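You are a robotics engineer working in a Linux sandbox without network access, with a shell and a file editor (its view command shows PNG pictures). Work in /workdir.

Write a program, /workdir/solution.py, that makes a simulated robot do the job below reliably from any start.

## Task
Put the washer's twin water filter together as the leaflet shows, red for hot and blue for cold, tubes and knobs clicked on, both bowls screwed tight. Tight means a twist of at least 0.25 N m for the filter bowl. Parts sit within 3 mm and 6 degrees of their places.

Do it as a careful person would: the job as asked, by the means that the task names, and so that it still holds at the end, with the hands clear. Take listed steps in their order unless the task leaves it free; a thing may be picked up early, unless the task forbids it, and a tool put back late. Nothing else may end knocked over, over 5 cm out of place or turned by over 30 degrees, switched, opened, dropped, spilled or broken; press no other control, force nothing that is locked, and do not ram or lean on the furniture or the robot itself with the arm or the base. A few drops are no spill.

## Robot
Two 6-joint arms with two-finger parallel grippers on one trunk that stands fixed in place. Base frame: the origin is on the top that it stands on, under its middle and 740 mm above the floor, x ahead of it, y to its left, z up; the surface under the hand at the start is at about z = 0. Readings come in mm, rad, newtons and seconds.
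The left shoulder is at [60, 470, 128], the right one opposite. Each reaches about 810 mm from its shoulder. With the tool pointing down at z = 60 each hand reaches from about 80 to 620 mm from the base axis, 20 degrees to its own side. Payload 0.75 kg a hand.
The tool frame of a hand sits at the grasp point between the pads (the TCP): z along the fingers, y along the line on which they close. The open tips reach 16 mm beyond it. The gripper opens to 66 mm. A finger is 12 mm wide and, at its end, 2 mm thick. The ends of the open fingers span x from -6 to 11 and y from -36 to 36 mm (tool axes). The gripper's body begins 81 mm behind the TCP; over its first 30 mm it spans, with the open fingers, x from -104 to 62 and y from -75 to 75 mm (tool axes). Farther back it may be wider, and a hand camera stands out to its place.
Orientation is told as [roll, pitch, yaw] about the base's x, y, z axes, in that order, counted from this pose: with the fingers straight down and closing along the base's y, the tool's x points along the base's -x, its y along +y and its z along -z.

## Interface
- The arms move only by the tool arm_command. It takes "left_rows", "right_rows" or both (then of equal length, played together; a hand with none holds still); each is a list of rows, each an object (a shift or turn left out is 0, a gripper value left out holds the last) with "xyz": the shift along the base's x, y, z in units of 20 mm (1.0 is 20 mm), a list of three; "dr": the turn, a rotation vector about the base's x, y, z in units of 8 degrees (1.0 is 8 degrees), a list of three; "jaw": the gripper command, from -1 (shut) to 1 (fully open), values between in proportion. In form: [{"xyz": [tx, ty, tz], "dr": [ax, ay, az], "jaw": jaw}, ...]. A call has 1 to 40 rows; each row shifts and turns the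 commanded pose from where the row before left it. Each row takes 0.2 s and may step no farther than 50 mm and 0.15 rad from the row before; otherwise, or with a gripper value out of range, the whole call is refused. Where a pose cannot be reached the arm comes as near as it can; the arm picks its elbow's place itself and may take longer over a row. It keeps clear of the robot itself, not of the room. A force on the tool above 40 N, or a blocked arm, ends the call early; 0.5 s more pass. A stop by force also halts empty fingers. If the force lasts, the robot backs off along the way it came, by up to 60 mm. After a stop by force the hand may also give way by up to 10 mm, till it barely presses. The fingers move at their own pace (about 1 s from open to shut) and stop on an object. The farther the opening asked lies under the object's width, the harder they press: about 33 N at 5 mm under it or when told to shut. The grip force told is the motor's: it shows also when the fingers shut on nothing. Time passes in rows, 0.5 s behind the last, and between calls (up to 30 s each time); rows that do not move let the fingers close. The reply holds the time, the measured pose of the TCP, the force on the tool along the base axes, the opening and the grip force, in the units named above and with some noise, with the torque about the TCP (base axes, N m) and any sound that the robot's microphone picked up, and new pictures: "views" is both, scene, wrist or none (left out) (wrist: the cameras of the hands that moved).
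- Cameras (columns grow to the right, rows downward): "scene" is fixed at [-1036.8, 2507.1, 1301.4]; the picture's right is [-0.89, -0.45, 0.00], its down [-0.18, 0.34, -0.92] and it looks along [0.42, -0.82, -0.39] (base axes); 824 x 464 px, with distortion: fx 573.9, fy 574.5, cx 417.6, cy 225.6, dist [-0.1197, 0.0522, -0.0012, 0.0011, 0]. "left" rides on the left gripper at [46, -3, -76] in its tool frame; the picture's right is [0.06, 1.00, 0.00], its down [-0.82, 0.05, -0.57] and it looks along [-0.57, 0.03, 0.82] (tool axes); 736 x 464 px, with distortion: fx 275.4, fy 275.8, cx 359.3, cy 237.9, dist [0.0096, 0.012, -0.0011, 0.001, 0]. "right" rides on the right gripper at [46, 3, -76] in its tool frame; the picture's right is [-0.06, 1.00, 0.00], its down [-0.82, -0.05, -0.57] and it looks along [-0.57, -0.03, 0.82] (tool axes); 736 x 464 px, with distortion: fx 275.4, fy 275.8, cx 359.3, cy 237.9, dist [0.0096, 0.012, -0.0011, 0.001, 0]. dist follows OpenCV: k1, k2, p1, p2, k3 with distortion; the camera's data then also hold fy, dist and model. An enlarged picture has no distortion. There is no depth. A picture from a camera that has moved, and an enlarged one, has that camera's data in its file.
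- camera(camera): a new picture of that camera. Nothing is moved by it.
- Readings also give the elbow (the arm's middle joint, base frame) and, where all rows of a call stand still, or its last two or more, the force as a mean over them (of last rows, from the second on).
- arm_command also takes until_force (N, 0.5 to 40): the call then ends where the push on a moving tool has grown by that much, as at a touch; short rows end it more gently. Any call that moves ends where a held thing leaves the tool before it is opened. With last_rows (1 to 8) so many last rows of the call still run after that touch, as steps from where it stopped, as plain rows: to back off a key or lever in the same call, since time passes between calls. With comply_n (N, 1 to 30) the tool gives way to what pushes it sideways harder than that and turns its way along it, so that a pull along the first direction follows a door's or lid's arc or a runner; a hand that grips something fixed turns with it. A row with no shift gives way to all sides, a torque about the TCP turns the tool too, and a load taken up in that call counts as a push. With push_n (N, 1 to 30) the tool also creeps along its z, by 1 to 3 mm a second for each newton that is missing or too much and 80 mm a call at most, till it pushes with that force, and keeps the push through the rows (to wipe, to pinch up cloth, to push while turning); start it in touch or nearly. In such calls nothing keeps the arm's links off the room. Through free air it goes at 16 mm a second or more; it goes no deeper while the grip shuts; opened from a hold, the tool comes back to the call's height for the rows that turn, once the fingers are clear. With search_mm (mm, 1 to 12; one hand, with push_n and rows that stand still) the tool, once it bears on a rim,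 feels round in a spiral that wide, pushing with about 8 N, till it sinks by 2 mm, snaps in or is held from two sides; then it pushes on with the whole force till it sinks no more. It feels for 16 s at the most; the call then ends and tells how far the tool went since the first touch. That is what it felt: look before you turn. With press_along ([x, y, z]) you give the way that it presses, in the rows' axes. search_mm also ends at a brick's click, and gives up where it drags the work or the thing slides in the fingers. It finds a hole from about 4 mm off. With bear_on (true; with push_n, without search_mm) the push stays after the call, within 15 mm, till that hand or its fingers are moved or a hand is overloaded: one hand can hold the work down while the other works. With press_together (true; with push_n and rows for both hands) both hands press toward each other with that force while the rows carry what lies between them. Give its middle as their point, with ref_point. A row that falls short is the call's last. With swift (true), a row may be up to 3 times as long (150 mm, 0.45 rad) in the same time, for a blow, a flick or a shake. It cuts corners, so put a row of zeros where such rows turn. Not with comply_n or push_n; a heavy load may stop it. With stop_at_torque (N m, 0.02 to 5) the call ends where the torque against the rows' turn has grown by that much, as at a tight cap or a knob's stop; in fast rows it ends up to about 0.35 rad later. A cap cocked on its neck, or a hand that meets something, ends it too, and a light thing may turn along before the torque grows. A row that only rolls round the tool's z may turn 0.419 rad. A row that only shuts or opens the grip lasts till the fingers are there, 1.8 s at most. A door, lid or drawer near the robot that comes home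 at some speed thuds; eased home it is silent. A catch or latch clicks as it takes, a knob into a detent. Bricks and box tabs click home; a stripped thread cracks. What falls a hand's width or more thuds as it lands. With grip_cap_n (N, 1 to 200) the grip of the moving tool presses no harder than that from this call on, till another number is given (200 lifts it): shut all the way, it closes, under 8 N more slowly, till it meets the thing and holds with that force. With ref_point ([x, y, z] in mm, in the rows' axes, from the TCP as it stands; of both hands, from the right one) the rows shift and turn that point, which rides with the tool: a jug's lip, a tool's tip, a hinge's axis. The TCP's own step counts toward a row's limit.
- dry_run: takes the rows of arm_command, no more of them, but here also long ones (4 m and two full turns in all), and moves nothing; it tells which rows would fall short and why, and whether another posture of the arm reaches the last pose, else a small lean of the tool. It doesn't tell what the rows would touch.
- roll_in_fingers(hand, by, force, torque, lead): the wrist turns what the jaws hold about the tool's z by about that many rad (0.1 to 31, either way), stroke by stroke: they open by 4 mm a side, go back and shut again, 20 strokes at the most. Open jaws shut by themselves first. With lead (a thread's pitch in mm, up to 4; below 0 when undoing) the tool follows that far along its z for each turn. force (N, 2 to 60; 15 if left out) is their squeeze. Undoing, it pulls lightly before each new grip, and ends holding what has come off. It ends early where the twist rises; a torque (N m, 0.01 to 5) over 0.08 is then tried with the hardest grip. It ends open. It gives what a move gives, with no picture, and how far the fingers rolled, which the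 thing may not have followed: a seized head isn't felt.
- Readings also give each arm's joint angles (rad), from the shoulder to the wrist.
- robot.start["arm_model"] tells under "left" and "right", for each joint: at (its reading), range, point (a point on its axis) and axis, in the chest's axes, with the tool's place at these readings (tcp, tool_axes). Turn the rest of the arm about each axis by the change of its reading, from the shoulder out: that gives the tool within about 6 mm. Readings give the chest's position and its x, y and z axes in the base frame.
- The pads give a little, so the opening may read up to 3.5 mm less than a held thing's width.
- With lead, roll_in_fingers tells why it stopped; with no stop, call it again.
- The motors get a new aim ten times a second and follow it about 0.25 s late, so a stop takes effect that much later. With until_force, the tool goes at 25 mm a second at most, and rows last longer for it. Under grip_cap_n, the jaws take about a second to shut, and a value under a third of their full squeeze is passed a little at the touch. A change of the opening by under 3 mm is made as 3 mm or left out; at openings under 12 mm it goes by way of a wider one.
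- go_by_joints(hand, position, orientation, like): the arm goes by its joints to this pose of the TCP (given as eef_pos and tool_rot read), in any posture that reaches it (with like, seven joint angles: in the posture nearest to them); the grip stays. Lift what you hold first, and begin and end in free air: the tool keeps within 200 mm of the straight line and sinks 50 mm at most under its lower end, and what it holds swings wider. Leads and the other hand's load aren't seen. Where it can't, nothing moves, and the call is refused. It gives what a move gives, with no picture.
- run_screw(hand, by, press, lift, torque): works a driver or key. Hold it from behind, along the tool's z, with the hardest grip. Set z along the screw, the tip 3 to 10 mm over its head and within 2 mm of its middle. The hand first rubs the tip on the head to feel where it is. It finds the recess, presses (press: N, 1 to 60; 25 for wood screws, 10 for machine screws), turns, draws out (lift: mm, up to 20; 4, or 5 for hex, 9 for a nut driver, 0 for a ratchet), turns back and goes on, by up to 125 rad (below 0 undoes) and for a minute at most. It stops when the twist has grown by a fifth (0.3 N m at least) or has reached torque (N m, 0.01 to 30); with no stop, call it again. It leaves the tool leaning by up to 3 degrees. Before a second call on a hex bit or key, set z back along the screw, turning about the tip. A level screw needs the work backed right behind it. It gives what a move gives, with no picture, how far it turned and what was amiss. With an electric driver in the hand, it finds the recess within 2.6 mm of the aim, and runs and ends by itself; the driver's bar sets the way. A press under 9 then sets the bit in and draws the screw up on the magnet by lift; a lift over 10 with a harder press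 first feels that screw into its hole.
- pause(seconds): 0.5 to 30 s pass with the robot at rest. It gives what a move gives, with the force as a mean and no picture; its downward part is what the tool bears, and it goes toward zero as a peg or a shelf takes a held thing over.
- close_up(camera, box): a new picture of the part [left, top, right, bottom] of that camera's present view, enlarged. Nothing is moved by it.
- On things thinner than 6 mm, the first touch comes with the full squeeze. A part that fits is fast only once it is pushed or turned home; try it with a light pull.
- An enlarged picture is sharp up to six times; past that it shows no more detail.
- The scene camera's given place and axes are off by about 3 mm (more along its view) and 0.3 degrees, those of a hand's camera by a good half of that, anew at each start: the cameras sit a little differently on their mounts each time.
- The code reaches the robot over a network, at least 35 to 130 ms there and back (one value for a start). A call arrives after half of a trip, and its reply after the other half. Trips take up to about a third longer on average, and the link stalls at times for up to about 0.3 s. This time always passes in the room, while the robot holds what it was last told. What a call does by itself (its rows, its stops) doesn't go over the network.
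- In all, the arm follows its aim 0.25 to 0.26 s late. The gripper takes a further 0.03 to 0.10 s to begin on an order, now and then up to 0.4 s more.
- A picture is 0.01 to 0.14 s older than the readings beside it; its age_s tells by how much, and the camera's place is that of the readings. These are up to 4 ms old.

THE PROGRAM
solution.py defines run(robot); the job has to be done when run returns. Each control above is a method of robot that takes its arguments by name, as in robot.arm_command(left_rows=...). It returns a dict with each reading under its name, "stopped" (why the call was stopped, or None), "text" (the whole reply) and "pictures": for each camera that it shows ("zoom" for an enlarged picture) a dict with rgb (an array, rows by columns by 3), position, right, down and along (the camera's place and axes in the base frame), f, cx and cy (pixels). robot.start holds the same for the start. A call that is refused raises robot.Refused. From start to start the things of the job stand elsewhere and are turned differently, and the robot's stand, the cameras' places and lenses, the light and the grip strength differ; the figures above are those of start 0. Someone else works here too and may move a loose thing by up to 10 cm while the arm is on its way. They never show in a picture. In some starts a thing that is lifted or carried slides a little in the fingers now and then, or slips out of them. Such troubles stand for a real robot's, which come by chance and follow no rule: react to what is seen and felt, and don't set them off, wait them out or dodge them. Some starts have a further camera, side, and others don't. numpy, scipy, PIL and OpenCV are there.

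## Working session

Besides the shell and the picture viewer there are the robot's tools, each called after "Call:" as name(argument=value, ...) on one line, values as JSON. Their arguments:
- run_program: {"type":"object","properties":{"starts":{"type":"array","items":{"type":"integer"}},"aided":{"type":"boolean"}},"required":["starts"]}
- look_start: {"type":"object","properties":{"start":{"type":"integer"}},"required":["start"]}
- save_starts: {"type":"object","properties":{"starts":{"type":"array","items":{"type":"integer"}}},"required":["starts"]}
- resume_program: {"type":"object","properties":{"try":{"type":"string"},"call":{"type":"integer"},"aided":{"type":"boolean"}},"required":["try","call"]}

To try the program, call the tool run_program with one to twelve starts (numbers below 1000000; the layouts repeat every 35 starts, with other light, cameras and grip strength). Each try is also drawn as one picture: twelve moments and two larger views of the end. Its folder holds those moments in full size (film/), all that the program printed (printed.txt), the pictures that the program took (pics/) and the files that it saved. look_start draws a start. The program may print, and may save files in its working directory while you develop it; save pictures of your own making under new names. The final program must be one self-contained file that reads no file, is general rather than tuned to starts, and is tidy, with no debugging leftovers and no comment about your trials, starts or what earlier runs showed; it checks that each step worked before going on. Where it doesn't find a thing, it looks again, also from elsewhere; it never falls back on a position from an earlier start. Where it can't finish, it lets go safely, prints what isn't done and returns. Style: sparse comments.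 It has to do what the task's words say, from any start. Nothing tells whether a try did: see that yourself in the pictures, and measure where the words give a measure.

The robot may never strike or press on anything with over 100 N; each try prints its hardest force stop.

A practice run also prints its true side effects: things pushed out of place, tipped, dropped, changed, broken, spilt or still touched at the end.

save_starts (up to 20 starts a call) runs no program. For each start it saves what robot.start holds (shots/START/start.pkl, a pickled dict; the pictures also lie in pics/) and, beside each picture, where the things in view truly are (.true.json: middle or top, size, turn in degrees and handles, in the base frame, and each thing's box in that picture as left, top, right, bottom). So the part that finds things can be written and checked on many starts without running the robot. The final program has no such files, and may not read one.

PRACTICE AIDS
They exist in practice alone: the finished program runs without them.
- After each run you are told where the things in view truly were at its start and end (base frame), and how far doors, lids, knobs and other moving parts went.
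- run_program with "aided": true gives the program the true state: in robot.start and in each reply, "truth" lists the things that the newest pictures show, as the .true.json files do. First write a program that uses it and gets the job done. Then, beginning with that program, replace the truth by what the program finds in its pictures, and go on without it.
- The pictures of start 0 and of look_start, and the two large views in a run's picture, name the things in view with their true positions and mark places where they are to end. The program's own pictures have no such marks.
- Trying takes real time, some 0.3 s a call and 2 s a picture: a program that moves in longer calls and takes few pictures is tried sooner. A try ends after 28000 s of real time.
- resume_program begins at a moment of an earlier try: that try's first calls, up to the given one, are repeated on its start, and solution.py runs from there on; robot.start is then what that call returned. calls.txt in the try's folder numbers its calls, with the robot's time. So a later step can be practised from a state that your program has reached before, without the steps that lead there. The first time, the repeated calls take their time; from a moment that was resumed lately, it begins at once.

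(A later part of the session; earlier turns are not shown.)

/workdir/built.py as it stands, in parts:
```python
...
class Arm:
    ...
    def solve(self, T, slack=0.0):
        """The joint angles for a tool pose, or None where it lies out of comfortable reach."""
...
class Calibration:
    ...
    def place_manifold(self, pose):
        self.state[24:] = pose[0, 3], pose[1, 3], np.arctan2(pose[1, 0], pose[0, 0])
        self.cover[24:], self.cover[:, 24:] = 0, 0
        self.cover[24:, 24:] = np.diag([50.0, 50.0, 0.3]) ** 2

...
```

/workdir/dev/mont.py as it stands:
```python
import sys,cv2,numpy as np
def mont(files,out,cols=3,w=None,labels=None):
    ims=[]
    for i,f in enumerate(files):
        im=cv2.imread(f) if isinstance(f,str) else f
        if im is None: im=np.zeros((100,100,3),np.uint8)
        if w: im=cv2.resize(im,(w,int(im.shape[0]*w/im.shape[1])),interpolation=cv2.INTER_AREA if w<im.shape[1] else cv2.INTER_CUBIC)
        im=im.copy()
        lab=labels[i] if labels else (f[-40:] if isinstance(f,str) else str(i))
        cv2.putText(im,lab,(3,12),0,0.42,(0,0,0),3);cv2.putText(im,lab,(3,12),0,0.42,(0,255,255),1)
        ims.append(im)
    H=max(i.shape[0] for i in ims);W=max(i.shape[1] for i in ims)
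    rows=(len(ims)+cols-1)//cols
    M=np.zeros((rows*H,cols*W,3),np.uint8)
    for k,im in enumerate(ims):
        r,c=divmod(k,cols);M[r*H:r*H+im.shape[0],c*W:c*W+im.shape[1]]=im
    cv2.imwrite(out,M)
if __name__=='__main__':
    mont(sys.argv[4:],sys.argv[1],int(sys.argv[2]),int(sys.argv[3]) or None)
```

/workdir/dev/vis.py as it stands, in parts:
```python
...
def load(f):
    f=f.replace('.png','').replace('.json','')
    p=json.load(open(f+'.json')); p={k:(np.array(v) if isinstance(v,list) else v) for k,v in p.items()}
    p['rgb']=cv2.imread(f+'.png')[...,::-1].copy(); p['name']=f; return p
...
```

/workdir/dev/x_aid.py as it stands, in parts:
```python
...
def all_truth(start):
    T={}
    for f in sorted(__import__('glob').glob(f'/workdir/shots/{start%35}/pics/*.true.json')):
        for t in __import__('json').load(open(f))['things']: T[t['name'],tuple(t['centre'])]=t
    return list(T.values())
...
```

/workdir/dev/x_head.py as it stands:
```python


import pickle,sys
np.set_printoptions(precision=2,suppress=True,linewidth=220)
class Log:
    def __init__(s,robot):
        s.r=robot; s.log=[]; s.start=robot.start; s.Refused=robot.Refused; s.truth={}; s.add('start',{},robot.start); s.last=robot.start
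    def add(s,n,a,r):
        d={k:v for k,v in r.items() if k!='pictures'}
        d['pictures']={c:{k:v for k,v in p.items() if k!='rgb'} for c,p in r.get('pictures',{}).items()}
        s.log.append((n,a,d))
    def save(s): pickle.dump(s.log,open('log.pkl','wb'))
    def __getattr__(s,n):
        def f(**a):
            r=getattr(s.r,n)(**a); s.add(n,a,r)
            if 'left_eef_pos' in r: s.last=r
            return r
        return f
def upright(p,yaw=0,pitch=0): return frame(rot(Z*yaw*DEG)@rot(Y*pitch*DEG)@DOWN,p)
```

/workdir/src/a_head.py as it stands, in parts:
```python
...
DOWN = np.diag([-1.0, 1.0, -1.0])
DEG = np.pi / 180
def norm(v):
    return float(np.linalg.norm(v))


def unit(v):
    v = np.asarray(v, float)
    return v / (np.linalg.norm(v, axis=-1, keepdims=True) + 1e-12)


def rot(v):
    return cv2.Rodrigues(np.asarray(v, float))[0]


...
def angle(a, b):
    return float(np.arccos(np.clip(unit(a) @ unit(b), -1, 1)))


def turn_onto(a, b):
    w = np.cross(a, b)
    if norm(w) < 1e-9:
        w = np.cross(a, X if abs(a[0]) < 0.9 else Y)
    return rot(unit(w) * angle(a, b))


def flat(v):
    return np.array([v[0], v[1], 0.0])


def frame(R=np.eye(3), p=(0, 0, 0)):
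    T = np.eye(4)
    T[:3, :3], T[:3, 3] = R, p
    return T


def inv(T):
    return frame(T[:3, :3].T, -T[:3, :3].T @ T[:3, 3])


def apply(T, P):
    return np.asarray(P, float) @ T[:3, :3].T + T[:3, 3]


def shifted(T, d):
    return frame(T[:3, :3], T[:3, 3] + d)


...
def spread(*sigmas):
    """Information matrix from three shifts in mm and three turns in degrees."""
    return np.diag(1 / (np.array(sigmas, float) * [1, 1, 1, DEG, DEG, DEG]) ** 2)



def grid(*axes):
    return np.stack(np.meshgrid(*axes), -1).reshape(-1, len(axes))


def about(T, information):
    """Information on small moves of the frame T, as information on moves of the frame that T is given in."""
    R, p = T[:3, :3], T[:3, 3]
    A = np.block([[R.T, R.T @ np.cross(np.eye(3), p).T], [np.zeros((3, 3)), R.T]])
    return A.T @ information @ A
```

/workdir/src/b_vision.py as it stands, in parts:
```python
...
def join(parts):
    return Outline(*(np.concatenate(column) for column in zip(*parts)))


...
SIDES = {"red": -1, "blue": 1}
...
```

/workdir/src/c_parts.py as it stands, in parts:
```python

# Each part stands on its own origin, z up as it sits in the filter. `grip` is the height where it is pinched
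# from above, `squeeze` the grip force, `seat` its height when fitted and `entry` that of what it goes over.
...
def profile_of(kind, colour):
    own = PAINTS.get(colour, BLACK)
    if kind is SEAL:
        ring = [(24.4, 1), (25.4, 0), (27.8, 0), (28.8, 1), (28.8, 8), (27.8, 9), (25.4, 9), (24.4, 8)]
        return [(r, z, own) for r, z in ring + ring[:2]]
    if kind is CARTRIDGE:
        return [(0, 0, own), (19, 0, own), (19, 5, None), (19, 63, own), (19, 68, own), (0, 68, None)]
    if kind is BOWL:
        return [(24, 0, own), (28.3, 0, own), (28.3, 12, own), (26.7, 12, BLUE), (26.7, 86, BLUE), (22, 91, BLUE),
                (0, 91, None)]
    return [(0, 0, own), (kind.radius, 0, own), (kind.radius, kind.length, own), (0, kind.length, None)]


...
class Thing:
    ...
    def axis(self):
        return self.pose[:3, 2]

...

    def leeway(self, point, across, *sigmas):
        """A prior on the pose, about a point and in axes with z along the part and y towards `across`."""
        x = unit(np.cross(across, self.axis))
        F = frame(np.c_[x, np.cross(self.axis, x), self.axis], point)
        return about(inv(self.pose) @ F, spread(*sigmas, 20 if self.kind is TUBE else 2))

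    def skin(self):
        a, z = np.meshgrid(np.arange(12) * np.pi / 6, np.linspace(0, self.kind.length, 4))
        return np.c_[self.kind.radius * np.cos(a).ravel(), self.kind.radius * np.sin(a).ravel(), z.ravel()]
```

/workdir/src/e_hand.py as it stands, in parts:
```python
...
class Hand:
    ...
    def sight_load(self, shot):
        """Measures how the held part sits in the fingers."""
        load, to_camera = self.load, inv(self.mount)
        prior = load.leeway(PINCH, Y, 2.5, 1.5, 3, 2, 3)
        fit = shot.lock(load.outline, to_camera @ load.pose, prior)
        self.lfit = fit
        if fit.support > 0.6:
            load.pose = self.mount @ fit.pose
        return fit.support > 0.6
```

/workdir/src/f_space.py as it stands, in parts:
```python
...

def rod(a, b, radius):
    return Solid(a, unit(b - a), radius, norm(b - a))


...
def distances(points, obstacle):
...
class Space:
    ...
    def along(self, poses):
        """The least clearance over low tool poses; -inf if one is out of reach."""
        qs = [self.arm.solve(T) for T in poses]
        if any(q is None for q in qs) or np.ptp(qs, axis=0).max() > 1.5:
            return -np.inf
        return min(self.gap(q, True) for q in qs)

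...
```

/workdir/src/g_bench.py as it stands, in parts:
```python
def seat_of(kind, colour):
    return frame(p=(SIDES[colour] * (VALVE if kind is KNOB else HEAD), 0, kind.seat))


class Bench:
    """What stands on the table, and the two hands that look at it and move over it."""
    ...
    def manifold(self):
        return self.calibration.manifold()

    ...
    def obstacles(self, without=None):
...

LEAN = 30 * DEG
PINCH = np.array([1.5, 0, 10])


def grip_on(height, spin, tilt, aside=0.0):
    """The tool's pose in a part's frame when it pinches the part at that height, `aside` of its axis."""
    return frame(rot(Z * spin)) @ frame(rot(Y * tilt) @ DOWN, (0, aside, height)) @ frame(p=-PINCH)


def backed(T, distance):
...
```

Call:
run_program(starts=[1], aided=true)

```text
start 1: the program ran to its end; ended at 204 s after 135 calls; force stops 0; side effects: none; picture: runs/013_start1/film.png
truly, at the start (base frame, mm): filter manifold middle [239.0, 25.0, 31.0], turned -88.0 degrees; bowl seal middle [205.0, 392.0, 5.0], turned -7.0 degrees; red cartridge middle [254.0, -238.0, 34.0], turned -44.0 degrees; bowl seal middle [517.0, -305.0, 5.0], turned 154.0 degrees; blue cartridge middle [384.0, 197.0, 34.0], turned -4.0 degrees; strainer tube middle [261.0, 280.0, 42.0], turned -57.0 degrees; filter bowl middle [416.0, 361.0, 28.0], turned -149.0 degrees; red valve knob middle [407.0, 254.0, 11.0], turned 82.0 degrees; strainer tube middle [426.0, -184.0, 42.0], turned -122.0 degrees; filter bowl middle [454.0, -47.0, 28.0], turned -120.0 degrees; blue valve knob middle [390.0, -294.0, 11.0], turned 115.0 degrees; holder block middle [426.0, -184.0, 11.0], turned -122.0 degrees; holder block middle [261.0, 280.0, 11.0], turned -57.0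 degrees; leaflet middle [640.0, 34.0, 133.0], turned -92.0 degrees
truly, at the end (base frame, mm): filter manifold middle [238.0, 28.0, 31.0], turned -87.0 degrees; bowl seal middle [236.0, 86.0, 45.0], turned -5.0 degrees; red cartridge middle [254.0, -238.0, 34.0], turned -44.0 degrees; bowl seal middle [517.0, -305.0, 5.0], turned 154.0 degrees; blue cartridge middle [384.0, 197.0, 34.0], turned -4.0 degrees; strainer tube middle [235.0, 86.0, 82.0], turned -28.0 degrees; filter bowl middle [416.0, 361.0, 28.0], turned -149.0 degrees; red valve knob middle [232.0, 156.0, 57.0], turned 119.0 degrees; strainer tube middle [426.0, -184.0, 42.0], turned -122.0 degrees; filter bowl middle [454.0, -47.0, 28.0], turned -120.0 degrees; blue valve knob middle [390.0, -294.0, 11.0], turned 115.0 degrees; holder block middle [261.0, 281.0, 11.0], turned -57.0 degrees; holder block middle [426.0, -184.0, 11.0], turned -122.0 degrees; leaflet middle [640.0, 34.0, 133.0], turned -92.0 degrees
.11]
after ([237.0, 83.0, 45.0], 0) [236.98  82.75  61.  ]
look 0.46 120 [0. 0. 0.] look 0.82 120 [ 4.41 -0.66  0.07] err [ 0.51  1.01 -0.11]
grip #62 t96 F [1.1, -1.3, 6.2] T [0.13, 0.15, 0.02] w 14.2 33.1 
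hold 0.99 [-0.07 -1.16 14.18] [ 2.16 -0.09 18.01] [-0.01 -0.   -1.  ] ([263.0, 281.0, 88.0], 1) [265.13 280.66  90.92]
True 0.89 0.99 [-2.46  1.26 25.68]; True 0.88 0.99 [ 0.54  0.24 23.13]; True 0.88 0.99 [ 0.15  0.63 17.03]; True 0.89 0.99 [-0.73 -2.6  15.64]; True 0.88 0.99 [-1.21  0.82 15.25]; True 0.89 0.98 [ 0.63 -0.57 14.62]; ([237.0, 82.0, 97.0], 0) [237.18  81.73  97.61] [ 0.83  0.06 21.68]
down #83 t124 F [0.3, -0.7, 2.4] T [0.23, 0.06, -0.04] w 14.2 32.8 
[0.82 0.37 9.89]
push12 #86 t135 F [0.0, 0.1, 0.9] T [-0.13, -0.02, 0.0] w 14.2 32.8 ['the left tool went since the first touch: [1.3, 0.6, -3.5]', 'heard: snap', 'stopped in row 10 (left hand): it sank and bears again, or is held from two sides; the commanded pose is now the measured one']
[ 0.33  1.45 -2.65] [ 0.04  0.81 -0.31]
push25 #87 t137 F [-0.9, 7.7, 21.4] T [0.4, 0.13, 0.02] w 14.4 32.7 
[  1.93   4.42 -14.37] [-1.25  0.02 -0.37]
push30 #88 t140 F [-0.9, 7.3, 30.0] T [0.48, 0.2, -0.05] w 14.4 32.6 
[  3.05   7.16 -26.79] [-1.87 -0.36 -0.33]
after ([235.0, 86.0, 82.0], 0) [237.23  82.71  61.  ]
look 0.72 76 [ 3.19 -5.   -0.45] look 0.68 76 [ 0.22 -0.16 -0.25] err [-1.16 -0.19  0.03]
grip #103 t159 F [-1.2, 0.0, 6.8] T [0.03, 0.06, 0.0] w 34.7 33.1 
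hold 0.74 [ 2.14  0.96 12.71] [-0.54  0.11 15.62] [ 0.01  0.01 -1.  ] ([407.0, 254.0, 62.0], 0) [409.41 246.17  57.91]
True 0.74 0.80 [ 2.98 -0.96 23.87]; True 0.77 0.80 [ 0.1  -0.34 22.55]; True 0.79 0.79 [ 0.45 -0.37 13.71]; True 0.81 0.79 [-0.57  1.13 13.39]; True 0.79 0.79 [-0.4  -0.13 12.74]; ([230.0, 159.0, 75.0], 0) [233.32 154.44  69.23] [-1.38  0.28 16.37]
down #122 t183 F [0.2, -1.0, 2.4] T [0.19, 0.06, -0.13] w 34.7 32.9 
[-0.16  0.09  7.65]
push12 #125 t192 F [0.2, -0.3, 3.0] T [0.0, 0.1, 0.01] w 34.7 32.3 ['the left tool went since the first touch: [1.6, -3.8, -13.1]', 'heard: snap', 'stopped in row 10 (left hand): it sank and bears again, or is held from two sides; the commanded pose is now the measured one']
[ 3.2   1.65 -6.07] [0.94 0.43 0.42]
push25 #126 t195 F [-3.8, 7.9, 23.1] T [0.24, 0.08, 0.06] w 34.6 32.5 
[  6.75   2.8  -12.24] [-0.54 -0.39  0.6 ]
push30 #127 t197 F [-0.6, 2.8, 24.2] T [0.19, 0.27, -0.2] w 30.9 28.9 
[ 11.89   4.77 -33.92] [-1.31 -0.83 -0.69]
after ([232.0, 156.0, 57.0], 0) [235.11 152.39  66.  ]
```

```bash
cd /workdir; R=runs/013_start1; head -7 $R/printed.txt | cut -c1-400; python3 dev/mont.py dev/m.png 4 440 $(ls $R/pics/*zoom.png | head -16)
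```

```text
look 0.95 178 [ 6.4  -1.24 -1.1 ] look 0.91 156 [-0.87  0.51  0.26] err [0.32 0.93 0.33]
grip #31 t62 F [1.1, -0.1, 4.4] T [0.03, 0.03, 0.0] w 4.2 17.3 
hold 0.99 [  0.83 -27.56  15.85] [  3.61 -26.07  15.37] [-0.02 -0.01 -1.  ] ([204.0, 394.0, 57.0], 1) [210.12 393.21  56.38]
True 0.91 0.75 [-0.5  -0.92 25.33]; True 0.89 0.71 [-0.11  0.71 29.45]; True 0.92 0.74 [-1.46 -0.16 22.16]; True 0.93 0.74 [-1.6  -0.23 21.33]; True 0.92 0.68 [ 0.22  0.41 19.4 ]; ([237.0, 82.0, 64.0], 1) [237.65  82.52  64.9 ] [  3.72 -26.03  15.29]
down #47 t81 F [0.7, 0.0, 7.8] T [0.18, 0.1, -0.03] w 4.2 16.9 
[ 0.24  0.43 18.11]
after ([237.0, 83.0, 45.0], 0) [236.98  82.75  61.  ]
```

View /workdir/dev/m.png

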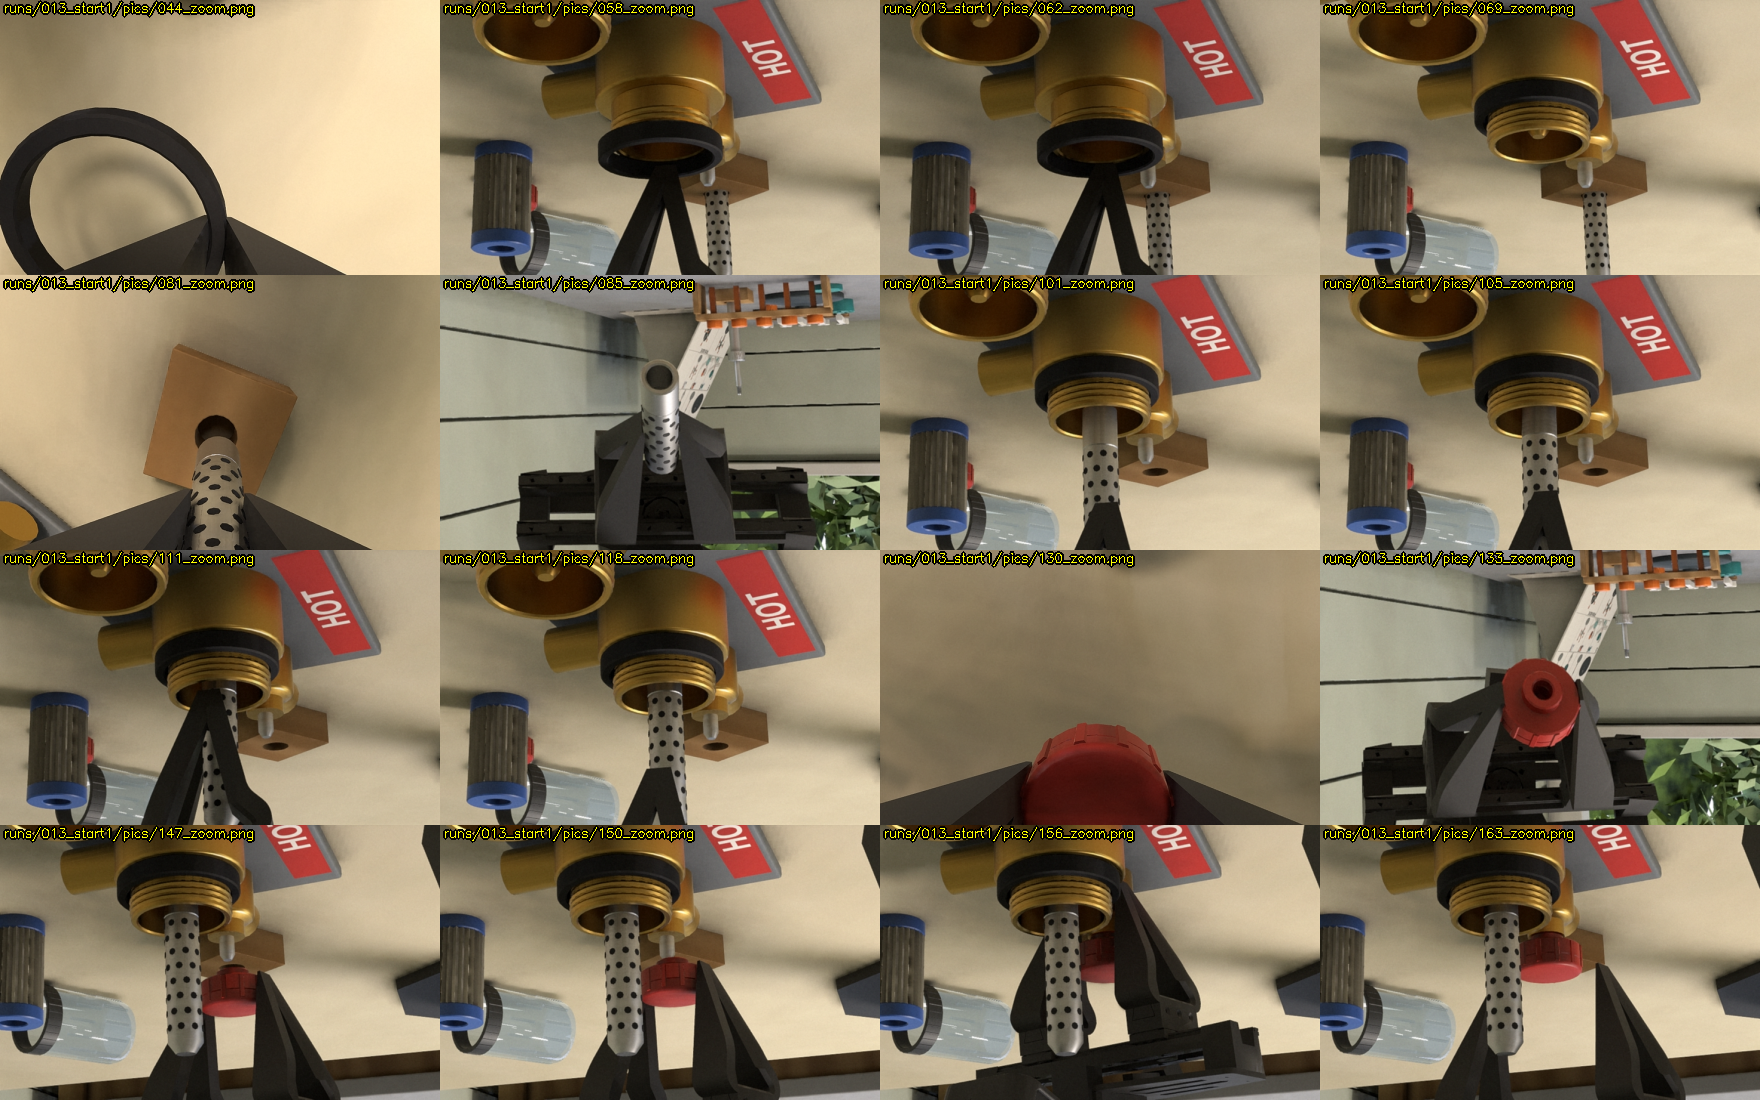

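```bash
cd /workdir
python3 - <<'EOF'
s=open('src/c_parts.py').read()
a=s.index("# Each part stands"); b=s.index("PAINTS")
s=s[:a]+'''# Each part stands on its own origin, z up as it sits in the filter. It is pinched from above at the height `grip`
# with the force `squeeze`, and fitted with the hand leaning `lean` degrees at most. It meets what it goes over at
# the height `entry` and ends at `seat`.
Kind = namedtuple("Kind", "name radius length grip squeeze lean entry seat")
SEAL = Kind("seal", 28.8, 9.0, 10.5, 20, 15, 61.0, 40.5)
TUBE = Kind("tube", 8.0, 84.0, 50.0, 200, 15, 56.5, 40.0)
CARTRIDGE = Kind("cartridge", 19.0, 68.0, 56.0, 15, 30, 124.0, 40.0)
BOWL = Kind("bowl", 28.5, 91.0, 72.0, 200, 15, 124.0, 50.0)
KNOB = Kind("knob", 18.0, 21.0, 15.0, 200, 15, 59.0, 46.0)
BLOCK = Kind("block", 35.0, 22.0, *[None] * 5)
'''+s[b:]
s=s.replace('''    return [(0, 0, own), (kind.radius, 0, own), (kind.radius, kind.length, own), (0, kind.length, None)]''','''    return [(0, 7.5, own), (17.6, 7.5, own), (17.6, 19, own), (15.6, 21, own), (0, 21, None)]''')
a=s.index("    def leeway"); b=s.index("    def skin")
s=s[:a]+'''    def move(self, pose):
        """Takes on a pose, but for its turn about the part's own axis."""
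        self.pose = frame(turn_onto(self.axis, pose[:3, 2]) @ self.pose[:3, :3], pose[:3, 3])

    def leeway(self, point, *sigmas):
        """A prior on the pose, from shifts along and turns about the outer axes through a point."""
        cover = np.linalg.inv(about(inv(self.pose) @ frame(p=point), spread(*sigmas)))
        cover[5, 5] += (20 * DEG if self.kind is TUBE else 0) ** 2
        return np.linalg.inv(cover)

'''+s[b:]
open('src/c_parts.py','w').write(s)
s=open('src/e_hand.py').read()
s=s.replace("load.leeway(PINCH, Y, 2.5, 1.5, 3, 2, 3)","load.leeway(PINCH, 2.5, 1.5, 3, 2, 3, 2)").replace("load.pose = self.mount @ fit.pose","load.move(self.mount @ fit.pose)")
open('src/e_hand.py','w').write(s)
s=open('src/g_bench.py').read()
s=s[:s.index("LEAN = 30")].rstrip()+"\n"
open('src/g_bench.py','w').write(s)
s=open('src/f_space.py').read()
s=s.replace("\n\ndef rod(",'''LEAN = 30 * DEG
PINCH = np.array([1.5, 0, 10])


def backed(T, distance):
    return shifted(T, -distance * T[:3, 2])


def rod(''',1)
open('src/f_space.py','w').write(s)
EOF
cat > src/h_plan.py <<'EOF'


# `grip` is the tool's pose in the part's frame, `place` the part's pose on the table or None for its seat.
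Plan = namedtuple("Plan", "cost hand thing grip place")
SPINS = [frame(rot(Z * a)) for a in np.arange(24) * 15 * DEG]
UPSET = frame(rot(Y * np.pi))


def strain(arm, T, room):
    """What speaks against a tool pose: little room, a leaning tool, joints near their limits."""
    q = arm.solve(T)
    margin = np.minimum(q - arm.LOW, arm.HIGH - q)
    return (max(22 - room, 0) ** 2 / 12 + 12 * angle(T[:3, 2], -Z) ** 2 + 25 * abs(T[2, 1]) + abs(q[5])
            + 30 * np.maximum(0.3 - margin, 0).sum())


def workable(T):
    return T[2, 2] < -0.45 and abs(T[2, 1]) < 0.52


class Planner:
    """Chooses a hand and a grip that bring a part to its seat, or else to a handier place on the table."""

    def __init__(self, bench):
        self.bench = bench

    @staticmethod
    def ways_to_hold(kind):
        """Tool poses in the part's frame, all but for a turn about its axis, with the tool's tilt in degrees."""
        for tilt in range(-180, 180, 15):
            sideways = 30 < abs(tilt) < 150
            if kind is SEAL:
                pinches = [(0, side * 26.6, kind.grip - abs(tilt) / 30) for side in (-1, 1) if abs(tilt) <= 30]
            elif sideways:
                pinches = [(0, 0, 14)] if kind is KNOB else [(0, 0, share * kind.length) for share in (0.5, 0.68)]
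            else:
                pinches = [(0, 0, kind.grip if abs(tilt) < 90 else max(kind.length - kind.grip, 12))]
            for pinch in pinches:
                depth = 3.5 if sideways and kind is TUBE else 0
                yield tilt, frame(rot(Y * tilt * DEG) @ DOWN, pinch) @ frame(p=-PINCH - depth * Z)

    def grips(self, hand, thing):
        """For each way to hold the thing that the hand can take: cost, tilt and the grip."""
        space, found = self.bench.space(hand, thing), []
        up = Z @ thing.pose[:3, :3]
        level = frame(rot(Z * np.arctan2(up[1], up[0])))
        for tilt, hold in self.ways_to_hold(thing.kind):
            options = []
            for grip in (level @ spin @ hold for spin in SPINS):
                T = thing.pose @ grip
                room = space.along([T, backed(T, 35), backed(T, 75), shifted(T, 45 * Z)]) if workable(T) else 0
                if room > 3:
                    options.append((strain(hand.arm, T, room), tilt, grip))
            found += sorted(options, key=lambda option: option[0])[:1]
        return sorted(found, key=lambda option: option[0])

    def at_seat(self, hand, kind, colour, grip, without=None):
        """The cost and the part's pose on the manifold, turned the best way, for fitting it with that grip."""
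        space, best = self.bench.space(hand, without), (np.inf, None)
        low = kind.entry - 3 - kind.seat if kind is SEAL else 0
        for seat in (seat_of(kind, colour) @ spin for spin in SPINS):
            T = self.bench.manifold @ seat @ grip
            room = space.along([shifted(T, Z * (low + 8)), shifted(T, Z * (kind.entry + 8 - kind.seat))])
            if room > 2:
                inward = (seat @ grip)[:3, 0] @ unit([SIDES[colour] * (2 if kind is KNOB else 1), -1, 0])
                best = min(best, (strain(hand.arm, T, room + 8) - 8 * inward, seat), key=lambda option: option[0])
        return best

    def at_spot(self, hand, thing, grip, place):
        """The same for setting the part down on the table in that pose, or turned about the vertical."""
        space, best = self.bench.space(hand, thing), (np.inf, None)
        spot = frame(p=apply(place, Z * thing.kind.length / 2))
        for pose in (spot @ spin @ inv(spot) @ place for spin in SPINS):
            T = pose @ grip
            room = space.along([T, shifted(T, 45 * Z), backed(T, 75)]) if workable(T) else 0
            if room > 5:
                # A lying part is best taken up again with its top towards a hand that leans to the side.
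                aim = abs(unit(flat(spot[:3, 3] - hand.arm.shoulder)) @ pose[:3, 2])
                best = min(best, (strain(hand.arm, T, room) + 10 * aim, pose), key=lambda option: option[0])
        return best

    def spots(self, thing, hands):
        """Free places on the table within easy reach of these hands, the best first."""
        points = grid(np.arange(20.0, 500, 20), np.arange(-400.0, 401, 20), [12.0])
        room = np.min([distances(points, obstacle) for obstacle in self.bench.obstacles(thing)], 0) - thing.kind.radius
        cost = np.maximum(80 - room, 0) ** 2 / 60 + np.where(room < 16, np.inf, 0)
        cost += np.linalg.norm(points - thing.centre, axis=1) / 40
        for hand in hands:
            reach = np.linalg.norm((points - hand.arm.shoulder)[:, :2], axis=1)
            cost += (np.maximum(reach - 450, 0) / 18) ** 2 + (np.maximum(300 - reach, 0) / 18) ** 2
        chosen = []
        for k in np.argsort(cost)[:400]:
            if cost[k] < np.inf and all(norm(flat(points[k]) - other) > 35 for _, other in chosen):
                chosen.append((cost[k], flat(points[k])))
        return chosen[:6]

    def plan(self, thing, colour):
        kind, hands = thing.kind, self.bench.hands
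        seat = (self.bench.manifold @ seat_of(kind, colour))[:3, 3]
        fitter = min(hands, key=lambda hand: norm(seat - hand.arm.shoulder))
        grips = {hand: self.grips(hand, thing) for hand in hands}
        plans = [Plan(cost + abs(tilt) + self.at_seat(hand, kind, colour, grip, thing)[0], hand, thing, grip, None)
                 for hand in hands for cost, tilt, grip in grips[hand] if abs(tilt) <= kind.lean]
        upright, lying = frame(), frame(rot(Y * np.pi / 2), (-kind.length / 2, 0, kind.radius))
        for extra, stance in ((45, upright), (120, lying)):
            for hand in hands:
                if min((plan.cost for plan in plans), default=np.inf) < extra or (kind is SEAL and stance is lying):
                    continue
                spots = self.spots(thing, {hand, fitter})
                for cost, _, grip in grips[hand]:
                    turned = stance @ frame(rot(Z * -np.arctan2(grip[0, 1], grip[1, 1]))).T if False else stance
                    for far, spot in spots:
                        if cost + far + extra < min((plan.cost for plan in plans), default=np.inf):
                            more, place = self.at_spot(hand, thing, grip, shifted(self.rolled(stance, grip), spot))
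                            plans.append(Plan(cost + far + extra + more, hand, thing, grip, place))
        return min((plan for plan in plans if plan.cost < np.inf), key=lambda plan: plan.cost, default=None)

    @staticmethod
    def rolled(stance, grip):
        """The stance, turned about the part's axis so that the fingers close level and come from above."""
        level = frame(rot(Z * np.arctan2(grip[0, 1], grip[1, 1])))
        return min((stance @ spin @ level for spin in SPINS[::12]), key=lambda pose: (pose @ grip)[2, 2])
EOF
sed -i '/turned = stance @/d' src/h_plan.py
cat > dev/fake.py <<'EOF'
from vis import *
import vis,time
exec(open('/workdir/dev/x_head.py').read()); exec(open('/workdir/dev/x_aid.py').read())
class R0:
    def __init__(s,n): s.start=pickle.load(open(f'/workdir/shots/{n}/start.pkl','rb'))
def bench(n):
    b=Bench(R0(n)); tr=all_truth(n); t=[t for t in tr if 'manifold' in t['name']][0]
    b.loose=[x for x in map(true_thing,tr) if x]; b.calibration.place_manifold(frame(rot(Z*t['yaw']*DEG),flat(t['centre']))); b.found_manifold=True
    for t in tr:
        if t['name']=='leaflet': b.leaflet=frame(rot(Z*t['yaw']*DEG),flat(t['centre']))@frame(p=(0,-96.5,0))
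    return b
if __name__=='__main__':
  for n in map(int,sys.argv[1:]):
    b=bench(n); P=Planner(b); t0=time.time(); o=[]
    for k in(SEAL,TUBE,CARTRIDGE,BOWL,KNOB):
        for c in SIDES:
            s=k.name[0]+':'
            for it in range(4):
                ts=[t for t in b.loose if t.kind is k and t.colour in(None,c)]
                if not ts: s+='?'; break
                seat=(b.manifold@seat_of(k,c))[:3,3]; oth=(b.manifold@seat_of(k,'blue'))[:3,3]
                th=min(ts,key=lambda t:norm(t.centre-seat)-norm(t.centre-oth)); p=P.plan(th,c)
                if p is None: s+='NONE'; break
                s+='%s%d%s(%d)'%(p.hand.name[0].upper(),round(angle(p.grip[:3,2],-Z)/DEG),'' if p.place is None else '>' if p.place[2,2]>.9 else '_',p.cost)
                if p.place is None: b.loose.remove(th); break
                th.pose=p.place
            b.fitted.append((k,c)); o.append(s)
    print(n,' '.join(o),'%.0fs'%(time.time()-t0),flush=True)
EOF
(python3 dev/fake.py $(seq 0 2 34) > /tmp/a.txt 2>&1 &  python3 dev/fake.py $(seq 1 2 33) > /tmp/b.txt 2>&1; wait); cat /tmp/a.txt /tmp/b.txt | sort -n
```

```text
                                                                      ~~~~~~^^^^^^
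                                                                      ~~~~~~^^^^^^
                                     ~~~~~~~~~~~~^^^^^^^^^^^^^^^^^^^^^^^^^^^^^^^^^
                                     ~~~~~~~~~~~~^^^^^^^^^^^^^^^^^^^^^^^^^^^^^^^^^
                        ~~^~~~~~~~~
                        ~~^~~~~~~~~
                      ~~~~~~^^^^^^^^^^^^^^^^^^^^^^^
                      ~~~~~~^^^^^^^^^^^^^^^^^^^^^^^
    best = min(best, (strain(hand.arm, T, room + 8) - 8 * inward, seat), key=lambda option: option[0])
    best = min(best, (strain(hand.arm, T, room + 8) - 8 * inward, seat), key=lambda option: option[0])
    margin = np.minimum(q - arm.LOW, arm.HIGH - q)
    margin = np.minimum(q - arm.LOW, arm.HIGH - q)
    plans = [Plan(cost + abs(tilt) + self.at_seat(hand, kind, colour, grip, thing)[0], hand, thing, grip, None)
    plans = [Plan(cost + abs(tilt) + self.at_seat(hand, kind, colour, grip, thing)[0], hand, thing, grip, None)
    th=min(ts,key=lambda t:norm(t.centre-seat)-norm(t.centre-oth)); p=P.plan(th,c)
    th=min(ts,key=lambda t:norm(t.centre-seat)-norm(t.centre-oth)); p=P.plan(th,c)
  File "/workdir/built.py", line 893, in strain
  File "/workdir/built.py", line 893, in strain
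  File "/workdir/built.py", line 947, in at_seat
  File "/workdir/built.py", line 947, in at_seat
  File "/workdir/built.py", line 983, in plan
  File "/workdir/built.py", line 983, in plan
  File "/workdir/dev/fake.py", line 22, in <module>
  File "/workdir/dev/fake.py", line 22, in <module>
0 s:L15(28) s:R0(0) t:L0(-7) t:R0(-7) c:R30(31) c:L15(10) b:L60>(94)L0(-7) b:R60>(81)R0(-7) k:? k:R0(2) 18s
Traceback (most recent call last):
Traceback (most recent call last):
TypeError: unsupported operand type(s) for -: 'NoneType' and 'float'
TypeError: unsupported operand type(s) for -: 'NoneType' and 'float'
1 s:L0(-3) s:R0(-5) t:L0(-7) t:R0(-7) c:R15(12) c:L15(10) b:L45>(63)L0(-7) b:R60>(72)R0(-7) k:L0(-6) k:R0(-6) 23s
2 s:L0(-5) s:R0(-5) t:L0(-7) t:R0(-7) c:R15(19) c:L15(10) b:L60>(71)L0(-7) b:R45>(62)R0(-7) k:L0(11) k:R0(-6) 23s
3 s:R0(-4) s:? t:R0(-6) t:L0(-6) c:R0(-6) c:L0(-6) b:R90_(136)R45>(63)R0(-6) b:L45>(67)L0(-6) k:L15>(77)R0(0) k:R15>(81)L0(0) 32s
4 s:L0(-5) s:R0(-5) t:L0(-7) t:R0(-7) c:R30(32) c:L15(11) b:L90_(139)L60>(72)L0(-7) b:R60>(77)R0(-7) k:L0(-6) k:R0(-6) 25s
6 s:R0(-4) s:L0(-4) t:R0(-6) t:L0(-6) c:R0(-6) c:L0(-6) b:R45>(65)R0(-6) b:L45>(78)L0(-6) k:L0>(62)R0(-5) k:R0>(66)L0(-4) 27s
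8 s:L0(-4) s:R0(-5) t:L0(-7) t:R0(-7) c:R15(11) c:R15(9) b:R60>(84)L0(-7) b:R60>(67)R0(-7) k:L0(-6) k:R0(-6) 24s
10 s:L0(-4) s:R0(-5) t:L0(-6) t:R0(-7) c:R0(-6) c:L15(19) b:L0(-6) b:R105_(124)R45>(63)R0(-7) k:L0(-5) k:R0(-5) 19s
12 s:L0(-5) s:R0(-4) t:L0(-7) t:R0(-7) c:R15(11) c:L0(-6) b:L45>(67)L0(-7) b:R60>(77)R0(-7) k:L0(-5) k:R0(9) 21s
```

```bash
cd /workdir; ls; wc -l src/*.py dev/*.py; cat mk.sh
```

```text
__pycache__
built.py
dev
mk.sh
pics
runs
shots
solution.py
src
start0
truth_tab.py
   98 src/a_head.py
  257 src/b_vision.py
   75 src/c_parts.py
   39 src/c_search.py
   97 src/d_arm.py
  147 src/e_hand.py
  114 src/f_space.py
   54 src/g_bench.py
  121 src/h_plan.py
   13 dev/an1.py
   87 dev/base.py
   28 dev/e1.py
   19 dev/e2.py
   25 dev/e3.py
   24 dev/e4.py
   11 dev/e5.py
   54 dev/e6.py
   65 dev/e7.py
   28 dev/fake.py
   45 dev/fing.py
   75 dev/geo.py
   37 dev/geo1.py
   27 dev/geo2.py
   19 dev/mont.py
   15 dev/pic.py
    7 dev/t1.py
   13 dev/t10.py
    6 dev/t11.py
   15 dev/t12.py
   19 dev/t2.py
    9 dev/t3.py
   35 dev/t4.py
   13 dev/t5.py
   15 dev/t6.py
   11 dev/t7.py
   22 dev/t8.py
   17 dev/t9.py
   31 dev/vis.py
   42 dev/x_aid.py
   19 dev/x_head.py
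 1848 total
#!/bin/bash
cd /workdir; if [ -n "$1" ]; then cat src/[a-z]_*.py dev/x_head.py dev/x_aid.py dev/$1.py > solution.py; else cat src/[a-z]_*.py > solution.py; fi; python3 -m py_compile solution.py && wc -l solution.py
```

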